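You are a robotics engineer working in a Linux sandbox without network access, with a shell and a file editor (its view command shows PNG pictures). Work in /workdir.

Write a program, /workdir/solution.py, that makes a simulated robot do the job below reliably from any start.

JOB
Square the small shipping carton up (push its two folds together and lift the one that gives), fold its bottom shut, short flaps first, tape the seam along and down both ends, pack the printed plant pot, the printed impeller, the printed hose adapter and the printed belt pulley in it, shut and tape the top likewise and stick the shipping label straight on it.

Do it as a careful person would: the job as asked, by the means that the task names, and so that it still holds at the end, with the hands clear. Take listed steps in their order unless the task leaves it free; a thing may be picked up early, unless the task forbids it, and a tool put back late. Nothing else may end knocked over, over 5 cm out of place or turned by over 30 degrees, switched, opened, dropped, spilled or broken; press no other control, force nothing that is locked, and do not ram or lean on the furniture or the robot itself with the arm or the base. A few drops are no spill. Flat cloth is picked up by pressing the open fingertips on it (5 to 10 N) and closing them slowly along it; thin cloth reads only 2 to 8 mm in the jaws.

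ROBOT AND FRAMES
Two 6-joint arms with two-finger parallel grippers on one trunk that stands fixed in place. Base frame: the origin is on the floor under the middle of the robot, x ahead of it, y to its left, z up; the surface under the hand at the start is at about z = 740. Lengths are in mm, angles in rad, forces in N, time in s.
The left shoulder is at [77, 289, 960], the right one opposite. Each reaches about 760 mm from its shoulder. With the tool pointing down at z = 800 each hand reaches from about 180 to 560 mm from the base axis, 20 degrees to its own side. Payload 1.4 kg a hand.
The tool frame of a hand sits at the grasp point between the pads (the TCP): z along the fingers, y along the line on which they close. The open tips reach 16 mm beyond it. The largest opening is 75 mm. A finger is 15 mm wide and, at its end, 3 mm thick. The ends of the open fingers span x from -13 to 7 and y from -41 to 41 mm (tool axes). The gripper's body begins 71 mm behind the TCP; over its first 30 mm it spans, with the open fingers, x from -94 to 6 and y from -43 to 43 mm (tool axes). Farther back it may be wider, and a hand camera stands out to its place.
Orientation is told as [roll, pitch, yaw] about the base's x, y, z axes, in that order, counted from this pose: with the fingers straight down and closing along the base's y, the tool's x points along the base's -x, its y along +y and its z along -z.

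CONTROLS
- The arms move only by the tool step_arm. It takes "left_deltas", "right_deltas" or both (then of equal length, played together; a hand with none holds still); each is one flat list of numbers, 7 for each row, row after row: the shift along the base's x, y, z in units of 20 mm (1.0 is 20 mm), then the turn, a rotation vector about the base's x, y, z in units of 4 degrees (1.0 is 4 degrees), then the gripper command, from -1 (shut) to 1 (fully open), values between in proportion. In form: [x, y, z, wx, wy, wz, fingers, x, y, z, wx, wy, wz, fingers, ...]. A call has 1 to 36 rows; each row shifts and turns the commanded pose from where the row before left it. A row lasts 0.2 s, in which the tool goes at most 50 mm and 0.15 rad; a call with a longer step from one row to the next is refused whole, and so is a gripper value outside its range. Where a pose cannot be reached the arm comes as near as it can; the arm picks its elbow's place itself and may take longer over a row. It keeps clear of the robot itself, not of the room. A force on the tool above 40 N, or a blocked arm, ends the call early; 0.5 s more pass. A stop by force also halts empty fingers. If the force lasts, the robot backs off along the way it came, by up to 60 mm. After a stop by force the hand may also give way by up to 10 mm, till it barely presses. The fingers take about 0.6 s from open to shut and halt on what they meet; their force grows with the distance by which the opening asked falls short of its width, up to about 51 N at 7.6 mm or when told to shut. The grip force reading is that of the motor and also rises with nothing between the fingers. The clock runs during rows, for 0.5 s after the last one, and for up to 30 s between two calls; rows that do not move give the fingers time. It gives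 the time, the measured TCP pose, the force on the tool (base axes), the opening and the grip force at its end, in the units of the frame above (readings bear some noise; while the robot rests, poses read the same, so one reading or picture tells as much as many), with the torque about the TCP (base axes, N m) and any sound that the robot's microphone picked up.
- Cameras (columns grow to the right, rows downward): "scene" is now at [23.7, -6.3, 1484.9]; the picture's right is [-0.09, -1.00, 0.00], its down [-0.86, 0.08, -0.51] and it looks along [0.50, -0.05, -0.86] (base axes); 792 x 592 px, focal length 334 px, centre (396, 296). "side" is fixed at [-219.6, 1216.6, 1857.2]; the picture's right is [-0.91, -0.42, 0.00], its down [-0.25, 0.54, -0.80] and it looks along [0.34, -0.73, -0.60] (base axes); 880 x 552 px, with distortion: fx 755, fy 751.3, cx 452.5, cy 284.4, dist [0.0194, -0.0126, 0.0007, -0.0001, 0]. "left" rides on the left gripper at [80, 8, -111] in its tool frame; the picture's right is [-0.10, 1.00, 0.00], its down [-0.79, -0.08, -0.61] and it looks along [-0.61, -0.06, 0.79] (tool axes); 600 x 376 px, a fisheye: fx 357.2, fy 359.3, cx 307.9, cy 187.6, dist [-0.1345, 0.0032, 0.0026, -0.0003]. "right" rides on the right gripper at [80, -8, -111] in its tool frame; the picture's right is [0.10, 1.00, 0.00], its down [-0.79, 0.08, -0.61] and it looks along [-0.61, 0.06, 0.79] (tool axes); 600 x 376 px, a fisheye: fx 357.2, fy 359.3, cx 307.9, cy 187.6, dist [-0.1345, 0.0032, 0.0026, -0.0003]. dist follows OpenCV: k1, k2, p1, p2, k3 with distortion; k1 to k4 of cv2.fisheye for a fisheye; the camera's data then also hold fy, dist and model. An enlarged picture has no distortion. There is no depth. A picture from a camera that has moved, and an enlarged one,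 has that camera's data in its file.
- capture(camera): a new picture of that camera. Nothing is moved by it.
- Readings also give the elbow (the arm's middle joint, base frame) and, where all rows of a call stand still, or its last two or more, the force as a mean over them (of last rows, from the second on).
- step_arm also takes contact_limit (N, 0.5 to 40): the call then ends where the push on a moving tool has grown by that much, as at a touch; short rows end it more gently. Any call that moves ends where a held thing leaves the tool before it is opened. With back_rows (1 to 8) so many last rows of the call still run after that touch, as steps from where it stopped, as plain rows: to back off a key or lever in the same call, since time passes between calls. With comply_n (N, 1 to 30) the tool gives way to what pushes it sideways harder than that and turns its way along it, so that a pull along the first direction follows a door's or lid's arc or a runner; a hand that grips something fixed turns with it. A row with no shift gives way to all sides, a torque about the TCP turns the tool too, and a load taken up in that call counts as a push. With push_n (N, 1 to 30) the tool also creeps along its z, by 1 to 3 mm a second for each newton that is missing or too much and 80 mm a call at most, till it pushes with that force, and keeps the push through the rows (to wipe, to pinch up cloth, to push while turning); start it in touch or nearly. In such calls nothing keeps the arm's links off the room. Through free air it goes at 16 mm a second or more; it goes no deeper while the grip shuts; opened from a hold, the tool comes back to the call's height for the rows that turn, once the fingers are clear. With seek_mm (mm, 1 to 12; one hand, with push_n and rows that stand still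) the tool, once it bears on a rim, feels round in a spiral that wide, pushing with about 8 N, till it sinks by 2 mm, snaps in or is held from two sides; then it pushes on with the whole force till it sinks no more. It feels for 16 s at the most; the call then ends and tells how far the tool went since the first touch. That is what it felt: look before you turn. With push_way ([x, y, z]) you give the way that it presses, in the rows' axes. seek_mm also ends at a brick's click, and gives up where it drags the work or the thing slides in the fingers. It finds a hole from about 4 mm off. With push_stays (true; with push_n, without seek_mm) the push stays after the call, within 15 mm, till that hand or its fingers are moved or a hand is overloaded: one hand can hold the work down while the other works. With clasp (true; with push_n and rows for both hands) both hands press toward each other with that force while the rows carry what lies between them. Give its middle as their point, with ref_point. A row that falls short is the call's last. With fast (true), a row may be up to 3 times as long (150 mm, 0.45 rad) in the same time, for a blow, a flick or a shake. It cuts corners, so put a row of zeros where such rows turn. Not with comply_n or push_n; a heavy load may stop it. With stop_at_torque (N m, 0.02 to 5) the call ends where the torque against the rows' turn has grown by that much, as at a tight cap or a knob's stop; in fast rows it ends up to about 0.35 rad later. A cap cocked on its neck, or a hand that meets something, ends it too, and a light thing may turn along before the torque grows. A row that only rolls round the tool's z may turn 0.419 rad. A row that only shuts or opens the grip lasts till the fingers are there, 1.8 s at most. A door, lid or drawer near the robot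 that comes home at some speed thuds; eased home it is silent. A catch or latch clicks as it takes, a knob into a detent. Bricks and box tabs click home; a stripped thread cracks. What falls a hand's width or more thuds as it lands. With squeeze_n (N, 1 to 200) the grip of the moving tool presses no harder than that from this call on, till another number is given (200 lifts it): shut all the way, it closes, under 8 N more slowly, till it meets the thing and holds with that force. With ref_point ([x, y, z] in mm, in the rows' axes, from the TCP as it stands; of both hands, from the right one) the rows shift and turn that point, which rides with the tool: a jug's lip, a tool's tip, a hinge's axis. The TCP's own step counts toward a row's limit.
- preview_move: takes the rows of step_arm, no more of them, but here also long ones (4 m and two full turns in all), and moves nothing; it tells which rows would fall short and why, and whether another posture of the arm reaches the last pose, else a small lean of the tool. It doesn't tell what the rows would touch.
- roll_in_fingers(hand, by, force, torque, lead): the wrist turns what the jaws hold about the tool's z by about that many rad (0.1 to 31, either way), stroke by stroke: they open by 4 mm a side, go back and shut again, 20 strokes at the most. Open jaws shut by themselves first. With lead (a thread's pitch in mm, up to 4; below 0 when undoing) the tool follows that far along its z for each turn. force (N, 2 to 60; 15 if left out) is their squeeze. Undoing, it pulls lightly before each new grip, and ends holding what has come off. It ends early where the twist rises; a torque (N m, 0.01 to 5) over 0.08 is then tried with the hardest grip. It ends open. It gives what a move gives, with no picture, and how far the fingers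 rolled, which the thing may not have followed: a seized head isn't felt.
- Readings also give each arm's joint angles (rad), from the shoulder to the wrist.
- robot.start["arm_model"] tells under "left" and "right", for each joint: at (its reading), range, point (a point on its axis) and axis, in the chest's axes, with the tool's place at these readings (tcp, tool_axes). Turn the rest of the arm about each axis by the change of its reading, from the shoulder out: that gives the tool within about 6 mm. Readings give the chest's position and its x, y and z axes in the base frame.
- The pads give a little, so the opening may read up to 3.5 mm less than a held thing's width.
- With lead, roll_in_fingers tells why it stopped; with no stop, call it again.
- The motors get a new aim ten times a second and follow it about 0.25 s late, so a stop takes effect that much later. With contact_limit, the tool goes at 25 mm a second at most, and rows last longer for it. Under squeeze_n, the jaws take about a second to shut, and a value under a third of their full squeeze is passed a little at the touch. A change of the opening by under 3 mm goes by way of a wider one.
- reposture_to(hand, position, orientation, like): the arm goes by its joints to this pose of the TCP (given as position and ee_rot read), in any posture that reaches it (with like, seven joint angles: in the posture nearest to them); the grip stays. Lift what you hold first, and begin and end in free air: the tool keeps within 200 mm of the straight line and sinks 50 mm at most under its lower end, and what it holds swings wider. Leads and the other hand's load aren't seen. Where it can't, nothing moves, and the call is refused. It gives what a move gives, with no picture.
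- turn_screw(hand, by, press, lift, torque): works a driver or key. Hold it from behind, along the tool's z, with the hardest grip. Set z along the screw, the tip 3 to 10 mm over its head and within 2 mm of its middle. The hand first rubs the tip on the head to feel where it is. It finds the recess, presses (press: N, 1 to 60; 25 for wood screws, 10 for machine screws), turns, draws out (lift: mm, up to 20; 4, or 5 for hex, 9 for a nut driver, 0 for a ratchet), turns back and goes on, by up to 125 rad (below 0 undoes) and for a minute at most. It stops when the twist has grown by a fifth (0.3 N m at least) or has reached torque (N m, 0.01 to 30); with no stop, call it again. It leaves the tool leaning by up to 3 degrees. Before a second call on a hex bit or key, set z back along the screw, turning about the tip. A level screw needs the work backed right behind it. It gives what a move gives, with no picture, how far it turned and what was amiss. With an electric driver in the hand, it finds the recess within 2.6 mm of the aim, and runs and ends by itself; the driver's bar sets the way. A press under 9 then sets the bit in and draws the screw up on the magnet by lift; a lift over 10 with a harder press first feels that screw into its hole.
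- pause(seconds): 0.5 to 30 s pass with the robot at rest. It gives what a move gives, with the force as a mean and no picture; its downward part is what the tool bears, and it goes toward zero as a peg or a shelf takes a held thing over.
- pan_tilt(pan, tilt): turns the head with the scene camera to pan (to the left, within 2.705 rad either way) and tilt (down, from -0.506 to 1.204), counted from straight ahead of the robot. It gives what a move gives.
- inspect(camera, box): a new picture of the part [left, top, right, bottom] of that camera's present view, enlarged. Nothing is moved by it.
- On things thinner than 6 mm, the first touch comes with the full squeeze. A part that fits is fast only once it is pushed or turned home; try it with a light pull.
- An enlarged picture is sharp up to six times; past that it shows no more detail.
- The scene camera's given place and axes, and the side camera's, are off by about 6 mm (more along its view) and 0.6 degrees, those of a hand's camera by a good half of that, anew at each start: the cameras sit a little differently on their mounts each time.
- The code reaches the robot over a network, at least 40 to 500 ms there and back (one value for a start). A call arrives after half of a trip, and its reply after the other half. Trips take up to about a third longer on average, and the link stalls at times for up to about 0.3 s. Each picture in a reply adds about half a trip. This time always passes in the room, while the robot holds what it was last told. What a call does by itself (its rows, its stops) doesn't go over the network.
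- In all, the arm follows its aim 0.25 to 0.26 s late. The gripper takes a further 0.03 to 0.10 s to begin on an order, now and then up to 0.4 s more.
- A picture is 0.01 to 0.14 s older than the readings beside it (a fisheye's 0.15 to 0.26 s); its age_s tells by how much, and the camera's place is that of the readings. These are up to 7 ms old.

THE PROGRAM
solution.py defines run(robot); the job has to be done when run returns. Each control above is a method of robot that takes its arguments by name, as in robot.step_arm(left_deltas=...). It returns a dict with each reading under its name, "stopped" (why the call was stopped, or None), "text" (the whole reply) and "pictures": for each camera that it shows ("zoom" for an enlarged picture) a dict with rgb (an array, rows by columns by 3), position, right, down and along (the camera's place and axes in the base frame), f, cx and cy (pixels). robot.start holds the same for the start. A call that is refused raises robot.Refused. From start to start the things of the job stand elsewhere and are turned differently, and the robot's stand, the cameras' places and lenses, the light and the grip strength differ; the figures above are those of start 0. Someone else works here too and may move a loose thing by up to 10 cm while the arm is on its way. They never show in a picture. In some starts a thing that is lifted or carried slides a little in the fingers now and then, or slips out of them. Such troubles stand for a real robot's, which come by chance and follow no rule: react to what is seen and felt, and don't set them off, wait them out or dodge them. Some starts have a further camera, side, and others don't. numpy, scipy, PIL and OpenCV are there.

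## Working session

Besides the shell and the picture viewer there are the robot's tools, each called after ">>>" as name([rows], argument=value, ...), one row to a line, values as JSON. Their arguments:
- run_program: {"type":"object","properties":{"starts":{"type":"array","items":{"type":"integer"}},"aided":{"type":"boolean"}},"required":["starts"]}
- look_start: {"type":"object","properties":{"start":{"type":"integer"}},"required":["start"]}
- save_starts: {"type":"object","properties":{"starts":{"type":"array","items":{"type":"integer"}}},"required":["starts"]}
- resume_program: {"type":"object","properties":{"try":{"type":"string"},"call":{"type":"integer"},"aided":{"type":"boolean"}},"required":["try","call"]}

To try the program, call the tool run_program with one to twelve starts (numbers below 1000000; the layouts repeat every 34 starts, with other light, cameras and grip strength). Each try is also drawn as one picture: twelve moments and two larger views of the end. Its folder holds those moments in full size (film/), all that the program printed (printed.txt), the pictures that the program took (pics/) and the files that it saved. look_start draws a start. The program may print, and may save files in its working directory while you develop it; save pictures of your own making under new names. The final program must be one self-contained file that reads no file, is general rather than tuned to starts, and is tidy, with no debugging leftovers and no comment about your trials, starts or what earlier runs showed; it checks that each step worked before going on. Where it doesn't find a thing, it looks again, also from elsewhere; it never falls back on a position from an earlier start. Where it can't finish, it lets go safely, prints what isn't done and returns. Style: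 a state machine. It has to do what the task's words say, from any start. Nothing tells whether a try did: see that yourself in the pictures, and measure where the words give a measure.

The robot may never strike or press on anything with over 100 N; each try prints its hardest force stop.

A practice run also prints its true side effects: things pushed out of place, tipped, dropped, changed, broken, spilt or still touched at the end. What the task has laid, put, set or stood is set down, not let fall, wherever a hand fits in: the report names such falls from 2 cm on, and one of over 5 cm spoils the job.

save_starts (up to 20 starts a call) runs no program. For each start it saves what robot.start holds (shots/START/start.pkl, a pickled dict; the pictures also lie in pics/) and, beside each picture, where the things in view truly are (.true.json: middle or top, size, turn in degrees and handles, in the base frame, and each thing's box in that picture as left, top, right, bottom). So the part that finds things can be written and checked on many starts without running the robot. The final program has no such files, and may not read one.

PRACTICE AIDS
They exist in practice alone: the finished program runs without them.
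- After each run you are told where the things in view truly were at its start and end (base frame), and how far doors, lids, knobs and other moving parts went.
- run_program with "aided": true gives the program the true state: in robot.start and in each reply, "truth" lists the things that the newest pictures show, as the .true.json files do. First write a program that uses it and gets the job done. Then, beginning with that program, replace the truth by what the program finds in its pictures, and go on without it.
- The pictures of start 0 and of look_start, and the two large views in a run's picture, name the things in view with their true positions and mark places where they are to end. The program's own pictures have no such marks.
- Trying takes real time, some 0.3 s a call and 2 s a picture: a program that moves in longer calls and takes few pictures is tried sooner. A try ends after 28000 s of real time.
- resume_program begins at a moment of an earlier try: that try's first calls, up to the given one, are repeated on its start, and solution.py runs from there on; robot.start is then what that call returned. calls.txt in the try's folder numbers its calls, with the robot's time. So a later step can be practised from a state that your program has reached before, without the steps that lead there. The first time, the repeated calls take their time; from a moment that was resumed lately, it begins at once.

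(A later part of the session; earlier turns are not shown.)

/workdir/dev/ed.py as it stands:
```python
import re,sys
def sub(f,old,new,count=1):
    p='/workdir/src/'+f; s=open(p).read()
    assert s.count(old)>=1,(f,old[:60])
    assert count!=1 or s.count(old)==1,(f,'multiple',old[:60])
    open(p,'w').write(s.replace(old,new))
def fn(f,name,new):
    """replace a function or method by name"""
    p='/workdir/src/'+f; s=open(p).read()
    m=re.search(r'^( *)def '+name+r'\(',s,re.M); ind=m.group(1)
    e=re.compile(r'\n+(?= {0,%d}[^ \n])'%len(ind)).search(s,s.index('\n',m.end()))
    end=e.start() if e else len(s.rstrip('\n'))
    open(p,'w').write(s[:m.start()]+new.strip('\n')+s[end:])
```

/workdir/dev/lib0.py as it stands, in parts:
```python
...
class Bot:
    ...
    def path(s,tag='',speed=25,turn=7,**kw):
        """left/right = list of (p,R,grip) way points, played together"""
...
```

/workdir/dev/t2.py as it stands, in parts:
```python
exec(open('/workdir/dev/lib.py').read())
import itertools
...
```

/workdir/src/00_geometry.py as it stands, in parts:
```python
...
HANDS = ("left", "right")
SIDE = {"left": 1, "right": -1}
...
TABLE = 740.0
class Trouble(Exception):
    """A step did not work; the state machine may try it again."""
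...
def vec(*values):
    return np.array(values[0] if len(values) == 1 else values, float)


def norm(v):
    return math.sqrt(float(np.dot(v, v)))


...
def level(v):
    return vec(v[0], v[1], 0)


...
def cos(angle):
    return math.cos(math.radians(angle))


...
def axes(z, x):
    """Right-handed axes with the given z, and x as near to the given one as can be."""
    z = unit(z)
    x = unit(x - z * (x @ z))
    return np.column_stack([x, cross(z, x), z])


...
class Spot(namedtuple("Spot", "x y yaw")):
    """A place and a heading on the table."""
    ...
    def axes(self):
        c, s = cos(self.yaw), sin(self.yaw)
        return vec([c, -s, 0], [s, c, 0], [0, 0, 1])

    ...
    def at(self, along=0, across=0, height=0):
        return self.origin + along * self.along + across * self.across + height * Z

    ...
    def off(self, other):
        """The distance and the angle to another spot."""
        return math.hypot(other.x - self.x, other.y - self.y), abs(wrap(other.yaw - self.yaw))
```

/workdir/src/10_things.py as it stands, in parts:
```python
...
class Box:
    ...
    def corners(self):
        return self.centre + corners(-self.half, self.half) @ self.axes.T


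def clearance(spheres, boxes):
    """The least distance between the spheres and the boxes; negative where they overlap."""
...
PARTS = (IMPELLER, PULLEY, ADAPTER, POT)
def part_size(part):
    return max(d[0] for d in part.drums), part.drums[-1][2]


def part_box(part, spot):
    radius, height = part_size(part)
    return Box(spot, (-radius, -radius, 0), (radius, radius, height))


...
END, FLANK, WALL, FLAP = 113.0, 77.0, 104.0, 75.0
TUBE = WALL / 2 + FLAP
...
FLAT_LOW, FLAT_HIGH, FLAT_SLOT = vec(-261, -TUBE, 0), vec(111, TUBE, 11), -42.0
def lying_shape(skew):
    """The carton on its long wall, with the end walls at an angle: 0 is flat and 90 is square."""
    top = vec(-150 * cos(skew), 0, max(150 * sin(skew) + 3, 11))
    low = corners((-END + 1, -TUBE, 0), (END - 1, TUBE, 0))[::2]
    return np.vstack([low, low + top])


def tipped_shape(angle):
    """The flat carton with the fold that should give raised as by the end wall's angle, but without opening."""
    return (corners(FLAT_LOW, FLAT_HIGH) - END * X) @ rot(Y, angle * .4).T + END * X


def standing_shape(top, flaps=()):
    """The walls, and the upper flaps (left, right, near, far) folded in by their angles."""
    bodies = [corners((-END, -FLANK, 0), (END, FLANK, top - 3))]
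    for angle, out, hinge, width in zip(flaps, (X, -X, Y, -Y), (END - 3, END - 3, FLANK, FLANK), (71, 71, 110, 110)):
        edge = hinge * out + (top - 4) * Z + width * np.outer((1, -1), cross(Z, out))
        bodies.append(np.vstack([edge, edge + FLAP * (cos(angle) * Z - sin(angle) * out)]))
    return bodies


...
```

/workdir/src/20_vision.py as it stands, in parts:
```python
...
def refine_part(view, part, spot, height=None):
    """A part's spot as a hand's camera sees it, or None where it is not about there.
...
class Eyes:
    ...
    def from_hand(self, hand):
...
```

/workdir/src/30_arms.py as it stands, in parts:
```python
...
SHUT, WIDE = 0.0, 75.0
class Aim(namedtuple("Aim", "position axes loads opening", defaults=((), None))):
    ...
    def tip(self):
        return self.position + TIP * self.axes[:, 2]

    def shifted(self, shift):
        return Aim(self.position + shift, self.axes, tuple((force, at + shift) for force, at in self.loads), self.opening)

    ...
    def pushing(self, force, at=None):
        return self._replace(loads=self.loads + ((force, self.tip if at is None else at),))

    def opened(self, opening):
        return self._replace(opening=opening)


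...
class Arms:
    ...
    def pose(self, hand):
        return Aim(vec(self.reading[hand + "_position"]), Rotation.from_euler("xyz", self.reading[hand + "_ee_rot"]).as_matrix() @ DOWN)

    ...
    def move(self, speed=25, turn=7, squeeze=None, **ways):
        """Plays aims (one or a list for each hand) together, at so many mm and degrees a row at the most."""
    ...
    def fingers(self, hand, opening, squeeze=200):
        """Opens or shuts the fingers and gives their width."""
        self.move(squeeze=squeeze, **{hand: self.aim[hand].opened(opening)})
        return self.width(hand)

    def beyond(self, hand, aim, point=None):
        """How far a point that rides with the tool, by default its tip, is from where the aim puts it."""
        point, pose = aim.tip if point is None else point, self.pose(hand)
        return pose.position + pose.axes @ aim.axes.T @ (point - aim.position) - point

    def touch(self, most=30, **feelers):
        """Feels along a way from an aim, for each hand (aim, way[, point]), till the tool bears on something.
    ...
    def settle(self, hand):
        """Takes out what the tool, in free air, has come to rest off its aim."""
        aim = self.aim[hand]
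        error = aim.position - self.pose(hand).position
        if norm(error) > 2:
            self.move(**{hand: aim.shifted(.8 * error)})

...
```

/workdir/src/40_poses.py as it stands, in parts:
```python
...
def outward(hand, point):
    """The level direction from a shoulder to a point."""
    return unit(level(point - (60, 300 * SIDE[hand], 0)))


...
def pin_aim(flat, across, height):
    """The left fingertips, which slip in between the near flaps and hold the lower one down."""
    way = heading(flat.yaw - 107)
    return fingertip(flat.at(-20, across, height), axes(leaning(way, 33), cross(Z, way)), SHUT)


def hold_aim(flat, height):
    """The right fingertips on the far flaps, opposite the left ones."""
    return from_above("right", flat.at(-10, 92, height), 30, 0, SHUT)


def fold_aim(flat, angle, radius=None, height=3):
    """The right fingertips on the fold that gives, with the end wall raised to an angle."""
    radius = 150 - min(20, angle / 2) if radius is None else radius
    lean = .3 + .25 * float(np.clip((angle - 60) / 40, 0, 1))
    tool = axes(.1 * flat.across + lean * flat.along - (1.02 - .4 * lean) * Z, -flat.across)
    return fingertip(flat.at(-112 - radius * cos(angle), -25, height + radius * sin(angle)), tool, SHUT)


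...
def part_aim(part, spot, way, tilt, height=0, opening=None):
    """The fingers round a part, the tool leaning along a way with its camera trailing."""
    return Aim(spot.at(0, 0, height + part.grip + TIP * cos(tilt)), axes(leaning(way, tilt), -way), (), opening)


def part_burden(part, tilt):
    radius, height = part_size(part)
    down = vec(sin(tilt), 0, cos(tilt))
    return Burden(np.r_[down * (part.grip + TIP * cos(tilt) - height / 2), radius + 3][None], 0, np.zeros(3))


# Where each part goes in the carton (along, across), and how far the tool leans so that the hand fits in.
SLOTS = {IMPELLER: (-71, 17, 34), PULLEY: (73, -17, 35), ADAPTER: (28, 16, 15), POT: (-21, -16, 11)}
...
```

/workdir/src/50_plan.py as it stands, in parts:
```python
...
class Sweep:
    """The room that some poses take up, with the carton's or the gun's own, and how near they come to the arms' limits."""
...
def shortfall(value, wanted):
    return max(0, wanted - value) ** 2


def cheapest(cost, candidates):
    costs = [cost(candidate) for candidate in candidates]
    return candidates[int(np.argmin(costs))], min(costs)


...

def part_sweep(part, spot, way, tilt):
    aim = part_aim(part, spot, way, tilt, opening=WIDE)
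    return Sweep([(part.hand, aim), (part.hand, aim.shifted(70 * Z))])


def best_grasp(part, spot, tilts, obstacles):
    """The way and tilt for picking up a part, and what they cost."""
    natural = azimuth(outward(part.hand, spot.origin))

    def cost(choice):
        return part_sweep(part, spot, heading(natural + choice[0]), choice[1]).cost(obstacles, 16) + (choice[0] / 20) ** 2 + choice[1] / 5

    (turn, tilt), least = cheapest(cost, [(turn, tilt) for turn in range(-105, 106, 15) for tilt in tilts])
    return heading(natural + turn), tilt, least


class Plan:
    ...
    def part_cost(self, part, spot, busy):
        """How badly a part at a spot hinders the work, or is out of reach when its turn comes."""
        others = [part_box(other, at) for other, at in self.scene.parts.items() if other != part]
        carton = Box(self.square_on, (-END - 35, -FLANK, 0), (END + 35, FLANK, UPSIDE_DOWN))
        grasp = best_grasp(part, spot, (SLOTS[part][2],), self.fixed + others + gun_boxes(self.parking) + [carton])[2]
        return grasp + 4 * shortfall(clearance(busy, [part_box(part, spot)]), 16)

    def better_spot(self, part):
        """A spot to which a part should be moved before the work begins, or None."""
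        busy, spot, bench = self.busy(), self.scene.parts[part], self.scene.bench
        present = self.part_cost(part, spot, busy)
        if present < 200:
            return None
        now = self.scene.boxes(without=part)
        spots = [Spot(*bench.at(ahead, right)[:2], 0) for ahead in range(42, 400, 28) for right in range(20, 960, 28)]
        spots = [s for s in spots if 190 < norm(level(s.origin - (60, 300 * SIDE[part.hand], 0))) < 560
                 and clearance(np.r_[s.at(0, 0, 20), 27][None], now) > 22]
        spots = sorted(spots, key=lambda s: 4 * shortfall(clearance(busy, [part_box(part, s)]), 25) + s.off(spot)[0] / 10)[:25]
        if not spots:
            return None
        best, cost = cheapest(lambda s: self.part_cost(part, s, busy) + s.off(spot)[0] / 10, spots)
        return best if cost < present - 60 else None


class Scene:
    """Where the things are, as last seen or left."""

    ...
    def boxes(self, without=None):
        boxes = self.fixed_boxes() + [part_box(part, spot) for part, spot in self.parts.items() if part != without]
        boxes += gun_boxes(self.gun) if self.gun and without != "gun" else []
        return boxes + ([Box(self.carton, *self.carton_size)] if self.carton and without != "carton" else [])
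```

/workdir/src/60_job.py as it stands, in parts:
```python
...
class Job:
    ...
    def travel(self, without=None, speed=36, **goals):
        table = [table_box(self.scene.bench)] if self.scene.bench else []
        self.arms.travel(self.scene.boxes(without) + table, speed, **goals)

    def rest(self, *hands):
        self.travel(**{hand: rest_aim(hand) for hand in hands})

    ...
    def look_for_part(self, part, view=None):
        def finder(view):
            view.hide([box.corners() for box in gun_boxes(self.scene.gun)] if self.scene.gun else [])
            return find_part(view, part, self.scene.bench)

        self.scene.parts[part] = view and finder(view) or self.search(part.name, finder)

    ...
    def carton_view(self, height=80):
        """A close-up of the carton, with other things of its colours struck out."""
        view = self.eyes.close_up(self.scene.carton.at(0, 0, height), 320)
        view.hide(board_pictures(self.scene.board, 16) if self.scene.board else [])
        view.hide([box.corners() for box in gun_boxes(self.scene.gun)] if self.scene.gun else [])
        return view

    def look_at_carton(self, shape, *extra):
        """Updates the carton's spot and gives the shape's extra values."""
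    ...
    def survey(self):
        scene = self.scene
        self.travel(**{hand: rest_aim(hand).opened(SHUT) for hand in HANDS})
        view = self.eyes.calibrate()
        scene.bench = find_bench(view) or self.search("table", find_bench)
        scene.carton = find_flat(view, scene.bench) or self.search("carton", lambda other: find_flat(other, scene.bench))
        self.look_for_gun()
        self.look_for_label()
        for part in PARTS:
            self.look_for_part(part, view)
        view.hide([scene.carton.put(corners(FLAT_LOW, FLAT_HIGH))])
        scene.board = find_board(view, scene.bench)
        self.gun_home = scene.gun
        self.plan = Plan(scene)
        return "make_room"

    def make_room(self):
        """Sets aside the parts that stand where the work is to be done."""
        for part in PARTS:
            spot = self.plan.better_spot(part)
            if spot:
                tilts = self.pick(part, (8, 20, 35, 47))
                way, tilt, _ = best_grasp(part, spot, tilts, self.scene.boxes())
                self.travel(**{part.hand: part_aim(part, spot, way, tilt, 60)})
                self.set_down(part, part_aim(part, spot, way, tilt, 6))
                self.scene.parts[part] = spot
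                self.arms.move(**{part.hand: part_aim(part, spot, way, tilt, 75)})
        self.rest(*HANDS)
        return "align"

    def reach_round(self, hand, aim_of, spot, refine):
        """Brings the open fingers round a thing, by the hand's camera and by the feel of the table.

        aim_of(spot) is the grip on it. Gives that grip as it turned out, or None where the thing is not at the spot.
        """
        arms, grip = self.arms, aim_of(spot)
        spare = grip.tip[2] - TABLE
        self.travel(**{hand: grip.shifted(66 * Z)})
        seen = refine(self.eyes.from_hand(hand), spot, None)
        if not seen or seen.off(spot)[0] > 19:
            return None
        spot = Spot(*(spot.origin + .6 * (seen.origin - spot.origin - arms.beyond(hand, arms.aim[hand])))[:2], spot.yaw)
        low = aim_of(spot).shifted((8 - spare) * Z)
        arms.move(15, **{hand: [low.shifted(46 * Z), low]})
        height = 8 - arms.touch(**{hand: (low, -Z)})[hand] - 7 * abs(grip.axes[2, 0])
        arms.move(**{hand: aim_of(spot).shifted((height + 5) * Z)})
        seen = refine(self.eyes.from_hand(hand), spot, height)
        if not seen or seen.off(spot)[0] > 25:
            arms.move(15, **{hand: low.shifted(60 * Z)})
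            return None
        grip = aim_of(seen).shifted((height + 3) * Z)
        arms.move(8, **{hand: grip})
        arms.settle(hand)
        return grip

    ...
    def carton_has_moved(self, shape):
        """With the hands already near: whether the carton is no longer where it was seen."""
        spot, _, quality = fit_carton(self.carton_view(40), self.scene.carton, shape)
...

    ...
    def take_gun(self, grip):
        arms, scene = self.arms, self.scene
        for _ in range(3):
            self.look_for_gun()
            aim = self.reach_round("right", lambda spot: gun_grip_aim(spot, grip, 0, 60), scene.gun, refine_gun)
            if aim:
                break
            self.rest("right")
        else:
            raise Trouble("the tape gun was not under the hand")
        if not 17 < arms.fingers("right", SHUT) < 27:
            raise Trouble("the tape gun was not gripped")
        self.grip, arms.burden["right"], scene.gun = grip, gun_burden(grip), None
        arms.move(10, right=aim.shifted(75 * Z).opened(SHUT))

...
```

View /workdir/view/a.png

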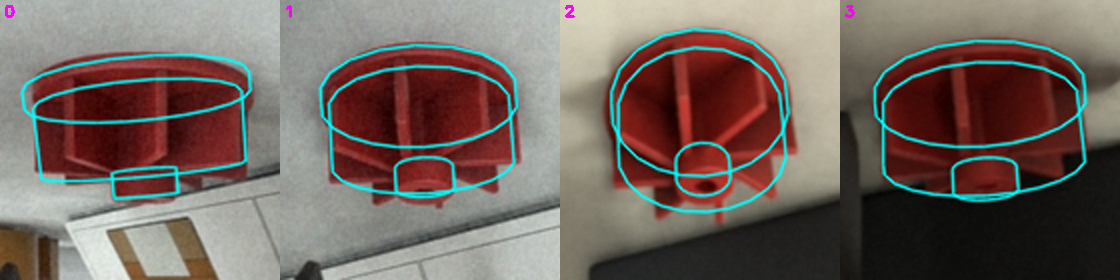

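```bash
cd /workdir; cat > /tmp/e.py <<'E'
import sys; sys.path.insert(0,'/workdir/dev')
from ed import *
fn('60_job.py','reach_round','''
    def reach_round(self, hand, aim_of, spot, refine, thing):
        """Brings the open fingers round a thing, by the hand's camera and by the feel of the table.

        aim_of(spot) is the grip on it. Gives that grip as it turned out, or None where the thing is not at the spot.
        """
        arms = self.arms
        self.travel(**{hand: aim_of(spot).shifted(66 * Z)})
        seen = refine(self.eyes.from_hand(hand), spot, None)
        if seen and 15 < seen.off(spot)[0] < 45:
            spot = seen
            self.travel(thing, **{hand: aim_of(spot).shifted(66 * Z)})
            seen = refine(self.eyes.from_hand(hand), spot, None)
        if not seen or seen.off(spot)[0] > 15:
            return None
        spot = Spot(*(spot.origin + .6 * (seen.origin - spot.origin - arms.beyond(hand, arms.aim[hand])))[:2], spot.yaw)
        grip = aim_of(spot)
        low = grip.shifted((TABLE + 14 - grip.tip[2]) * Z)
        arms.move(15, **{hand: [low.shifted(40 * Z), low.shifted(10 * Z)]})
        height = 14 - arms.touch(**{hand: (low, -Z)})[hand] - 7 * abs(grip.axes[2, 0])
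        arms.move(**{hand: grip.shifted((height + 5) * Z)})
        seen = refine(self.eyes.from_hand(hand), spot, height)
        if not seen or seen.off(spot)[0] > 25:
            arms.move(15, **{hand: low.shifted(60 * Z)})
            return None
        grip = aim_of(seen).shifted((height + 3) * Z)
        arms.move(8, **{hand: grip})
        arms.settle(hand)
        return grip
''')
fn('60_job.py','pick','''
    def pick(self, hand, part, tilts):
        """Picks a part up and gives the tool's tilt, at which it stays upright."""
        arms, scene = self.arms, self.scene
        for _ in range(3):
            way, tilt, _ = best_grasp(hand, part, scene.parts[part], tilts, scene.boxes(part))
            grip = self.reach_round(hand, lambda spot: part_aim(part, spot, way, tilt, opening=WIDE), scene.parts[part],
                                    lambda view, spot, height: refine_part(view, part, spot, height), part)
            if grip:
                break
            self.rest(hand)
            self.look_for_part(part)
        else:
            raise Trouble(f"the {part.name} was not under the hand")
        width = arms.fingers(hand, SHUT, 22)
        arms.move(15, **{hand: grip.shifted(70 * Z).opened(SHUT)})
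        if min(width, arms.width(hand)) < 1.1 * part_size(part)[0]:
            raise Trouble(f"the {part.name} was not gripped")
        arms.burden[hand] = part_burden(part, tilt)
        del scene.parts[part]
        return tilt
''')
fn('60_job.py','make_room','''
    def make_room(self):
        """Sets aside the parts that stand where the work is to be done."""
        for part in PARTS:
            hand, spot = self.plan.better_spot(part)
            if spot:
                tilt = self.pick(hand, part, TILTS)
                way, _, _ = best_grasp(hand, part, spot, (tilt,), self.scene.boxes())
                self.travel(**{hand: part_aim(part, spot, way, tilt, 60)})
                self.set_down(hand, part_aim(part, spot, way, tilt, 10))
                self.scene.parts[part] = spot
                self.arms.move(**{hand: part_aim(part, spot, way, tilt, 75)})
                if hand != part.hand:
                    self.rest(hand)
        self.rest(*HANDS)
        return "align"
''')
fn('60_job.py','set_down','''
    def set_down(self, hand, aim):
        """Lowers a part from just above till it stands, and lets go."""
        arms = self.arms
        arms.move(12, **{hand: aim.shifted(8 * Z)})
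        depth = arms.touch(**{hand: (aim, -Z)})[hand]
        arms.move(**{hand: aim.shifted((1 - depth) * Z)})
        arms.burden[hand] = None
        arms.fingers(hand, min(WIDE, arms.width(hand) + 16))
''')
sub('60_job.py','scene.gun, refine_gun)','scene.gun, refine_gun, "gun")')
fn('50_plan.py','part_sweep','''
def part_sweep(hand, part, spot, way, tilt):
    aim = part_aim(part, spot, way, tilt, opening=WIDE)
    return Sweep([(hand, aim), (hand, aim.shifted(70 * Z))])
''')
sub('50_plan.py','def best_grasp(part,','def best_grasp(hand, part,')
sub('50_plan.py','outward(part.hand, spot.origin)','outward(hand, spot.origin)')
sub('50_plan.py','part_sweep(part, spot, heading','part_sweep(hand, part, spot, heading')
sub('50_plan.py','best_grasp(part, spot, (SLOTS','best_grasp(part.hand, part, spot, (SLOTS')
fn('50_plan.py','better_spot','''
    def better_spot(self, part):
        """The hand that should move a part before the work begins, and to which spot; that is None where it can stay."""
        busy, spot, bench = self.busy(), self.scene.parts[part], self.scene.bench
        present = self.part_cost(part, spot, busy)
        if present < 200:
            return part.hand, None
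        now = self.scene.boxes(without=part)
        grasps = {hand: best_grasp(hand, part, spot, TILTS, now) for hand in HANDS}
        hand = min(HANDS, key=lambda side: grasps[side][2] + 400 * (side != part.hand))
        spots = [Spot(*bench.at(ahead, right)[:2], 0) for ahead in range(42, 400, 28) for right in range(20, 960, 28)]
        spots = [s for s in spots if clearance(np.r_[s.at(0, 0, 20), 27][None], now) > 22
                 and all(190 < norm(level(s.origin - (60, 300 * SIDE[side], 0))) < (560 if side == part.hand else 645) for side in (hand, part.hand))]
        spots = sorted(spots, key=lambda s: 4 * shortfall(clearance(busy, [part_box(part, s)]), 25) + s.off(spot)[0] / 10)[:25]
        if not spots:
            return hand, None
        best, cost = cheapest(lambda s: self.part_cost(part, s, busy) + best_grasp(hand, part, s, grasps[hand][1:2], now)[2] + s.off(spot)[0] / 10, spots)
        return hand, best if cost < present - 40 else None
''')
sub('40_poses.py','# Where each part goes','TILTS = (8, 20, 35, 47)                   # at more than the last, the hand\'s camera would meet the table\n\n# Where each part goes')
fn('60_job.py','square','''
    def pin(self, flat):
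        """Wedges the left fingertips in between the near flaps, while the right ones keep the carton from sliding."""
        arms = self.arms
        depths = arms.touch(left=(pin_aim(flat, -108, 18), -Z), right=(hold_aim(flat, 18), -Z))
        upper, hold = 18 - depths["left"], hold_aim(flat, 18 - depths["right"]).pushing(-15 * Z)
        for below in (6, 8, 4.5, 9):
            arms.move(10, left=[pin_aim(flat, -112, upper + 14), pin_aim(flat, -148, upper + 10), pin_aim(flat, -148, upper - below + 1)], right=[hold] * 3)
            error = arms.beyond("left", pin_aim(flat, -148, upper - below))[2]
            arms.move(4, left=pin_aim(flat, -117, upper - below - .5 * error))
            across = (arms.pose("left").tip - flat.origin) @ flat.across
            arms.move(4, left=pin_aim(flat, across, upper - 8).pushing(3 * flat.across - 10 * Z))
            if 6.5 < TABLE + upper - arms.pose("left").tip[2] < 13:
                return pin_aim(flat, across, upper - 8)
            arms.move(10, left=pin_aim(flat, -148, upper + 10))
        raise Trouble("the fingertips did not get in between the flaps")

    def square(self):
        """Pins the lower wall by its flap, raises the fold that gives and pushes it on past square, so that it stays."""
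        arms, flat = self.arms, self.scene.carton
        self.travel(left=pin_aim(flat, -108, 45), right=hold_aim(flat, 45))
        if self.carton_has_moved(lambda: [corners(FLAT_LOW, FLAT_HIGH)]):
            self.rest(*HANDS)
            return "align"
        pin = self.pin(flat)
        arms.move(left=[pin.pushing(flat.across - 11 * Z)] * 2, right=[hold_aim(flat, 45), fold_aim(flat, 0, 170, 40)])
        right = 6 - arms.touch(right=(fold_aim(flat, 0, 167, 6), -Z))["right"]
        arms.move(8, right=fold_aim(flat, 0, 163, right + 4))
        arms.move(5, right=fold_aim(flat, 0, 150, right + 4).pushing(3 * flat.along))

        def arc(*angles):
            return [fold_aim(flat, angle, height=right + 3).pushing(2 * flat.along) for angle in angles]

        arms.move(8, right=arc(5, 10, 20, 35, 50))
        self.carton_view()
        arms.move(10, right=arc(70, 90, 105, 120, 135, 135, 135))
        arms.move(15, right=arc(120, 105, 90, 75, 60))
        self.scene.carton_size = (vec(-END, -TUBE, 0), vec(END, TUBE, 2 * FLANK))
        arms.move(15, left=[pin.shifted(10 * Z), pin.shifted(35 * Z - 30 * flat.across)], right=[fold_aim(flat, 60, 150), fold_aim(flat, 60, 190)])
        self.rest(*HANDS)
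        skew, = self.look_at_carton(lambda angle: [lying_shape(angle)], 90)
        if abs(skew - 90) > 12:
            raise Trouble("the carton did not stay square")
        return "stand_up"
''')
E
python3 /tmp/e.py; ./mk fetch_gun
```

```text
00:33:42
```

>>> resume_program(try="runs/043_start0", call=52, aided=true)

```text
start 0: the program ran to its end; ended at 124 s after 20 calls; force stops 0; side effects: none; picture: runs/045_start0/film.png
truly, at the start (base frame, mm): small shipping carton middle [407.0, -21.0, 742.0], turned -72.0 degrees; printed plant pot middle [387.0, 366.0, 764.0], turned 66.0 degrees; small shipping carton inside top [364.0, -34.0, 818.0], turned -72.0 degrees; printed impeller middle [389.0, 205.0, 753.0], turned 149.0 degrees; printed hose adapter middle [301.0, -304.0, 759.0], turned -127.0 degrees; printed belt pulley middle [286.0, -426.0, 751.0], turned -105.0 degrees; shipping label middle [524.0, 278.0, 815.0], turned -57.0 degrees; small shipping carton back bottom flap middle [368.0, -191.0, 751.0], turned to 0.0 degrees (shut 90.0, open 0.0); small shipping carton front bottom flap middle [322.0, -48.0, 742.0], turned to 0.0 degrees (shut 90.0, open 0.0); small shipping carton left bottom flap middle [315.0, -13.0, 748.0], turned to 0.0 degrees (shut 90.0, open 0.0); small shipping carton back wall middle [453.0, -163.0, 751.0], turned to 178.0 degrees (shut 90.0, open 0.0); small shipping carton left wall middle [396.0, 13.0, 748.0], turned to 2.0 degrees (shut 90.0, open 0.0); small shipping carton left top flap middle [477.0, 39.0, 748.0], turned to 0.0 degrees (shut 90.0, open 0.0); small shipping carton back top flap middle [537.0, -136.0, 751.0], turned to 0.0 degrees (shut 90.0, open 0.0); small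 shipping carton front top flap middle [491.0, 7.0, 742.0], turned to 0.0 degrees (shut 90.0, open 0.0); label feeder middle [546.0, 292.0, 777.0], turned -57.0 degrees
truly, at the end (base frame, mm): small shipping carton middle [441.0, -2.0, 742.0], turned -90.0 degrees; printed plant pot middle [387.0, 366.0, 764.0], turned 66.0 degrees; small shipping carton inside top [396.0, -3.0, 819.0], turned -90.0 degrees; printed impeller middle [397.0, 237.0, 753.0], turned 123.0 degrees; printed hose adapter middle [292.0, -328.0, 759.0], turned -133.0 degrees; printed belt pulley middle [286.0, -426.0, 751.0], turned -105.0 degrees; shipping label middle [524.0, 278.0, 815.0], turned -57.0 degrees
truly, parts that move: small shipping carton back bottom flap turns from 90 (shut) to 0 (open) degrees: 0 at the start, 0 to 0 on the way, 0 at the end; small shipping carton front bottom flap turns from 90 (shut) to 0 (open) degrees: 0 at the start, -0.1 to 0 on the way, -0 at the end; small shipping carton left bottom flap turns from 90 (shut) to 0 (open) degrees: 0 at the start, -0.5 to 0.4 on the way, -0.5 at the end; small shipping carton back wall turns from 90 (shut) to 0 (open) degrees: 178 at the start, 178 to 178 on the way, 178 at the end; small shipping carton left wall turns from 90 (shut) to 0 (open) degrees: 2 at the start, 2 to 2 on the way, 2 at the end; small shipping carton left top flap turns from 90 (shut) to 0 (open) degrees: 0 at the start, 0 to 0.4 on the way, 0.4 at the end; small shipping carton back top flap turns from 90 (shut) to 0 (open) degrees: 0 at the start, 0 to 0 on the way, 0 at the end; small shipping carton front top flap turns from 90 (shut) to 0 (open) degrees: 0 at the start, 0 to 0.1 on the way, 0 at the end
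```

```bash
cd /workdir; ./lg 045
```

```text
=== /workdir/runs/045_start0
resumed /workdir/runs/044_start0/snap_052_square.pkl 0.0 square
== square call 52
#53 79s square:228 tra |l 330,-25,787 e0,-1,2 F1,0,1 w0.0 |r 529,-13,789 e0,-3,4 F-2,-2,1 w0.0
   > fit_carton #54 430,1,93 [] q0.97 | C 435,-1,742 y-89.0 t0 in 390,-1,818 bb=0 bt=0 bw=178 fb=0 ft=0 lb=0 lt=0 lw=2
#55 81s pin:212 tou |l 331,-26,756 e1,-2,8 F-1,4,4 w0.0 |r 531,-9,751 e2,1,3 F1,0,2 w0.0
#56 82s pin:212 tou |l 332,-27,755 e3,-3,10 F-3,7,7 w0.0 |r 532,-9,747 e3,1,6 F0,1,2 w0.0
#57 83s pin:212 tou |l 332,-27,755 e3,-3,10 F-1,2,6 w0.0 |r 532,-9,747 e3,1,10 F-2,-2,3 w0.0
#58 87s pin:215 pin |l 289,-26,753 e0,-1,2 F1,-1,2 w0.0 |r 529,-12,744 e0,-2,-3 F2,2,13 w0.0
#59 89s pin:217 pin |l 308,-24,747 e-13,1,0 F-7,3,5 w0.0
#60 92s pin:219 pin |l 305,-24,745 e-3,1,-2 F-2,-1,9 w0.0
#61 96s square:233 squ |l 304,-25,745 e-4,0,-3 F-1,0,10 w0.0 |r 418,-286,779 e0,-2,-1 F2,0,1 w0.0
#62 98s square:234 tou |r 419,-285,739 e1,-3,3 F0,0,1 w0.0
#63 99s square:234 tou |r 419,-285,739 e1,-3,10 F-2,-1,5 w0.0
#64 100s square:235 squ |r 417,-280,740 e-1,-3,-3 F5,-1,-2 w0.0
#65 102s square:236 squ |r 416,-261,744 e-1,3,1 F2,-2,-3 w0.0
#66 107s square:241 squ |r 417,-191,841 e1,7,0 F5,-1,0 w0.0
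   > view #67 C 438,-2,742 y-89.0 t0 in 394,-2,819 bb=0 bt=0 bw=178 fb=0 ft=0 lb=0 lt=0 lw=2
#68 112s square:243 squ |r 411,-16,841 e-1,7,7 F-2,-2,0 w0.0
#69 116s square:244 squ |r 418,-167,859 e2,13,5 F8,1,0 w0.0
#70 118s square:246 squ |l 279,-26,780 e2,0,-2 F3,-5,-3 w0.0 |r 417,-210,905 e0,0,-3 F0,2,-4 w0.0
#71 123s square:247 tra |l 396,299,1219 e2,-1,-1 F0,0,-6 w0.0 |r 395,-298,1220 e1,2,0 F0,0,-2 w0.0
   > fit_carton #72 442,-6,90 [-20.5] q0.98 | C 441,-2,742 y-90.0 t0 in 396,-3,819 
== EXC Traceback (most recent call last):
<run_path>.Trouble: the carton did not stay square
```

```bash
cd /workdir; grep -l 'def square\|135' dev/*.py; ls dev; grep -n -B3 -A32 'def square' dev/e8.py dev/e7.py dev/*.py 2>/dev/null | head -70 | cut -c1-210
```

```text
dev/e5.py
dev/e6.py
dev/e7.py
dev/e8.py
dev/e8base.py
dev/maps.py
dev/p1.py
dev/prev2.py
dev/s_far.py
dev/s_far2.py
col.py
dry.py
e1.py
e2.py
e3.py
e4.py
e5.py
e6.py
e7.py
e8.py
e8base.py
ed.py
harness.py
kin0.py
l1.py
lib.py
lib0.py
maps.py
mont.py
ortho.py
p1.py
plate.py
post.py
prev.py
prev2.py
s_clasp.py
s_far.py
s_far2.py
s_gun.py
s_pinch.py
survey.py
t1.py
t2.py
t_kin.py
tab.py
tp.py
truth0.py
tv.py
```

```bash
cd /workdir; grep -n '135' dev/e5.py dev/e6.py dev/e7.py dev/e8base.py | cut -c1-200; sed -n 1,48p dev/e8base.py | cut -c1-230
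```

```text
dev/e5.py:64:    b.path('back',**seq([bs(a,F=0,tilt=25) for a in range(135,59,-15)]),speed=15); lk()
dev/e6.py:64:    b.path('back',**seq([bs(a,F=0,tilt=25) for a in range(135,59,-15)]),speed=15); lk()
dev/e7.py:64:    b.path('back',**seq([bs(a,F=0,tilt=25) for a in range(135,59,-15)]),speed=15); lk()
dev/e8base.py:64:    b.path('back',**seq([bs(a,F=0,tilt=25) for a in range(135,59,-15)]),speed=15); lk()
def run(robot):
    b=Bot(robot)
    b.go('away',left=(A(300,300,960),DOWN),right=(A(300,-300,960),DOWN))
    b.cap('scene'); t=b.truth['small shipping carton']
    c=A(t['centre'][0],t['centre'][1],0); u=rot(Z,t['yaw'])@X; v=np.cross(Z,u); M=np.column_stack([u,v,Z])
    P=lambda a,z,d=0: c+a*u+d*v+z*Z
    RL=frame(.5*v+.15*u-.85*Z,x=-u); RR=frame(.1*v-.3*u-.9*Z,x=-v)
    def L(a,z,d,F=(0,0,0)): return loaded('left',tip(P(a,z,d),RL),RL,A(F),P(a,z,d))
    def Rr(a,z,d,F=(0,0,0)): return loaded('right',tip(P(a,z,d),RR),RR,A(F),P(a,z,d))
    def look(): b.zoom('scene',P(30,800),300,'z'); b.carton()
    b.go('over',left=L(20,860,-150)+(-1,),right=Rr(280,860,-30)+(-1,))
    b.go('down',left=L(20,760,-150),right=Rr(280,760,-30))
    b.go('touch',left=L(20,734,-145),right=Rr(275,735,-30),speed=8)
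    zl=tips(b,'left')[2]; zr=tips(b,'right')[2]; print(zl,zr)
    b.go('up',left=L(20,zl+6,-145),right=Rr(275,zr+2,-30),speed=8)
    b.go('in',left=L(20,zl+6,-117),speed=5)
    b.go('pin',left=L(20,zl+3,-116,-10*Z),speed=5)
    b.go('push',right=Rr(262,zr+2,-25,-3*u),speed=5)
    def arc(a):
        r=math.radians(a); off=min(20,a*.5)
        return Rr(112+(150-off)*math.cos(r),743+(150-off)*math.sin(r),-25,-2*u)
    b.path('arc',right=[arc(a) for a in (5,10,20,35,50,70,90)],speed=8); look()
    RR=frame(.1*v-.55*u-.8*Z,x=-v)
    for top in (110,125,140,150):
        b.path('arc',right=[arc(a) for a in range(90,top+1,10)]+[arc(top)],speed=10); look()
        b.path('back',right=[arc(a) for a in range(top-10,30 if top<130 else 50,-15)],speed=15); look()
        b.path('arc',right=[arc(a) for a in (60,75,90)],speed=15)
    b.path('off',left=[L(20,790,-150),(A(300,300,960),DOWN)],right=[Rr(200,930,-50),Rr(200,950,-150)])
    b.cap('scene'); b.carton(); t=b.truth['small shipping carton']
    c=A(t['centre'][0],t['centre'][1],0); u=rot(Z,t['yaw'])@X; v=np.cross(Z,u)
    def clasp(h,c,u,s,gap,F,beta=62,th0=25,axle=(-10,15)):
        sg=1 if h=='left' else -1; v=np.cross(Z,u); n=-sg*u
        w=math.cos(math.radians(th0))*v-math.sin(math.radians(th0))*Z
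        z=math.cos(math.radians(beta))*w-math.sin(math.radians(beta))*n
        R=rot(-u,90*s)@frame(z,x=-n)
        P=c+(113+gap)*n+rot(-u,90*s)@(axle[0]*v+axle[1]*Z)
        return loaded(h,tip(P,R),R,-F*n,P)+(.6,)
    def both(c,u,s,gap,F): return {h:clasp(h,c,u,s,gap,F) for h in ('left','right')}
    def seq(l): return {h:[w[h] for w in l] for h in ('left','right')}
    b.go('pre',**both(c+930*Z,u,0,45,0))
    b.go('down',**both(c+818*Z,u,0,25,0))
    b.go('squeeze',**both(c+818*Z,u,0,-2,5),speed=6); look()
    u1=-Y; c1=A(420,0,0)
    def hz(s): a=math.radians(90*s); return 740+77*math.cos(a)+127*math.sin(a)
    b.path('turn',**seq([both(c+(c1-c)*s+(hz(s)+20)*Z,unit(u+(u1-u)*s),s,-2,5) for s in (0,.17,.33,.5)]),speed=12,turn=5); look()
    b.path('turn',**seq([both(c+(c1-c)*s+(hz(s)+20)*Z,unit(u+(u1-u)*s),s,-2,5) for s in (.67,.83,1)]),speed=12,turn=5); look()
    b.go('set',**both(c1+866*Z,u1,1,-2,5),speed=5); look()
    b.go('let',**both(c1+866*Z,u1,1,30,0),speed=10); look()
```

```bash
cd /workdir; cat > /tmp/e.py <<'E'
import sys; sys.path.insert(0,'/workdir/dev')
from ed import *
sub('60_job.py','''        arms.move(8, right=fold_aim(flat, 0, 163, right + 4))
        arms.move(5, right=fold_aim(flat, 0, 150, right + 4).pushing(3 * flat.along))

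        def arc(*angles):
            return [fold_aim(flat, angle, height=right + 3).pushing(2 * flat.along) for angle in angles]

        arms.move(8, right=arc(5, 10, 20, 35, 50))
        self.carton_view()
        arms.move(10, right=arc(70, 90, 105, 120, 135, 135, 135))
''','''        arms.move(8, right=fold_aim(flat, 0, 165, right + 3))

        def arc(*angles):
            return [fold_aim(flat, angle, height=right + 3).pushing(np.interp(angle, (10, 50), (7, 2)) * (flat.along - .2 * flat.across)) for angle in angles]

        arms.move(6, right=arc(0))
        arms.move(6, right=arc(5, 10, 20, 35, 50))
        self.carton_view()
        arms.move(10, right=arc(70, 90, 105, 120, 135, 135, 135))
''')
sub('40_poses.py','flat.at(-112 - radius * cos(angle), -25,','flat.at(-112 - radius * cos(angle), -30,')
import re
p='/workdir/src/10_things.py'; s=open(p).read(); i=s.index('def tipped_shape'); j=s.index('def standing_shape'); open(p,'w').write(s[:i]+s[j:])
E
python3 /tmp/e.py; ./mk fetch_gun
```

```text
00:35:43
```

>>> resume_program(try="runs/043_start0", call=52, aided=true)

```text
start 0: the program ran to its end; ended at 125 s after 20 calls; force stops 0; side effects: none; picture: runs/046_start0/film.png
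truly, at the start (base frame, mm): small shipping carton middle [407.0, -21.0, 742.0], turned -72.0 degrees; printed plant pot middle [387.0, 366.0, 764.0], turned 66.0 degrees; small shipping carton inside top [364.0, -34.0, 818.0], turned -72.0 degrees; printed impeller middle [389.0, 205.0, 753.0], turned 149.0 degrees; printed hose adapter middle [301.0, -304.0, 759.0], turned -127.0 degrees; printed belt pulley middle [286.0, -426.0, 751.0], turned -105.0 degrees; shipping label middle [524.0, 278.0, 815.0], turned -57.0 degrees; small shipping carton back bottom flap middle [368.0, -191.0, 751.0], turned to 0.0 degrees (shut 90.0, open 0.0); small shipping carton front bottom flap middle [322.0, -48.0, 742.0], turned to 0.0 degrees (shut 90.0, open 0.0); small shipping carton left bottom flap middle [315.0, -13.0, 748.0], turned to 0.0 degrees (shut 90.0, open 0.0); small shipping carton back wall middle [453.0, -163.0, 751.0], turned to 178.0 degrees (shut 90.0, open 0.0); small shipping carton left wall middle [396.0, 13.0, 748.0], turned to 2.0 degrees (shut 90.0, open 0.0); small shipping carton left top flap middle [477.0, 39.0, 748.0], turned to 0.0 degrees (shut 90.0, open 0.0); small shipping carton back top flap middle [537.0, -136.0, 751.0], turned to 0.0 degrees (shut 90.0, open 0.0); small shipping carton front top flap middle [491.0, 7.0, 742.0], turned to 0.0 degrees (shut 90.0, open 0.0); label feeder middle [546.0, 292.0, 777.0], turned -57.0 degrees
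truly, at the end (base frame, mm): small shipping carton middle [436.0, 24.0, 742.0], turned -84.0 degrees; printed plant pot middle [387.0, 366.0, 764.0], turned 66.0 degrees; small shipping carton inside top [391.0, 19.0, 819.0], turned -84.0 degrees; printed impeller middle [397.0, 237.0, 753.0], turned 123.0 degrees; printed hose adapter middle [292.0, -328.0, 759.0], turned -133.0 degrees; printed belt pulley middle [286.0, -426.0, 751.0], turned -105.0 degrees; shipping label middle [524.0, 278.0, 815.0], turned -57.0 degrees; small shipping carton back bottom flap middle [356.0, -67.0, 871.0], turned to 0.0 degrees (shut 90.0, open 0.0); small shipping carton back wall middle [444.0, -58.0, 871.0], turned to 123.4 degrees (shut 90.0, open 0.0)
truly, parts that move: small shipping carton back bottom flap turns from 90 (shut) to 0 (open) degrees: 0 at the start, 0 to 0 on the way, 0 at the end; small shipping carton front bottom flap turns from 90 (shut) to 0 (open) degrees: 0 at the start, -0.1 to 0 on the way, -0 at the end; small shipping carton left bottom flap turns from 90 (shut) to 0 (open) degrees: 0 at the start, 0 to 0.4 on the way, 0.2 at the end; small shipping carton back wall turns from 90 (shut) to 0 (open) degrees: 178 at the start, 52.3 to 178 on the way, 123.4 at the end; small shipping carton left wall turns from 90 (shut) to 0 (open) degrees: 2 at the start, 2 to 127.7 on the way, 56.6 at the end; small shipping carton left top flap turns from 90 (shut) to 0 (open) degrees: 0 at the start, 0 to 0.4 on the way, 0.4 at the end; small shipping carton back top flap turns from 90 (shut) to 0 (open) degrees: 0 at the start, 0 to 0 on the way, 0 at the end; small shipping carton front top flap turns from 90 (shut) to 0 (open) degrees: 0 at the start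, 0 to 0.1 on the way, 0 at the end
```

```bash
cd /workdir; ./lg 046 '' '#60'
```

```text
=== /workdir/runs/046_start0
#60 92s pin:219 pin |l 305,-25,745 e-3,0,-2 F-2,1,9 w0.0
#61 96s square:233 squ |l 303,-25,745 e-4,0,-3 F-1,1,10 w0.0 |r 413,-286,779 e0,-2,-1 F1,0,1 w0.0
#62 98s square:234 tou |r 414,-284,739 e1,-3,3 F1,-1,1 w0.0
#63 99s square:234 tou |r 415,-285,739 e2,-3,10 F-3,0,6 w0.0
#64 100s square:235 squ |r 412,-282,739 e-1,-2,-2 F3,-1,-1 w0.0
#65 103s square:240 squ |r 407,-253,744 e-6,11,3 F3,-6,-1 w0.0
#66 108s square:241 squ |r 411,-210,838 e-1,-12,-3 F0,-4,0 w0.0
   > view #67 C 436,18,742 y-86.0 t0 in 392,15,818 bb=0 bt=0 bw=139 fb=0 ft=0 lb=0 lt=0 lw=40 rb=0
#68 113s square:243 squ |r 408,-4,858 e1,19,24 F-2,1,3 w0.0
#69 117s square:244 squ |r 418,-172,866 e7,8,12 F-4,-1,3 w0.0
#70 119s square:246 squ |l 278,-26,781 e1,-1,-1 F0,-2,-4 w0.0 |r 411,-212,904 e-1,-2,-3 F-1,0,-1 w0.0
#71 124s square:247 tra |l 396,300,1220 e2,0,0 F-1,-2,-4 w0.0 |r 395,-298,1218 e1,2,-2 F0,1,0 w0.0
   > fit_carton #72 436,25,96 [57.5] q0.98 | C 436,24,742 y-84.0 t0 in 391,19,819 bb=0 bw=123
   > fit_carton #72 436,25,96 [57.5] q0.98 | C 436,24,742 y-84.0 t0 in 391,19,819 bb=0 bw=123
== EXC Traceback (most recent call last):
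<run_path>.Trouble: the carton did not stay square
```

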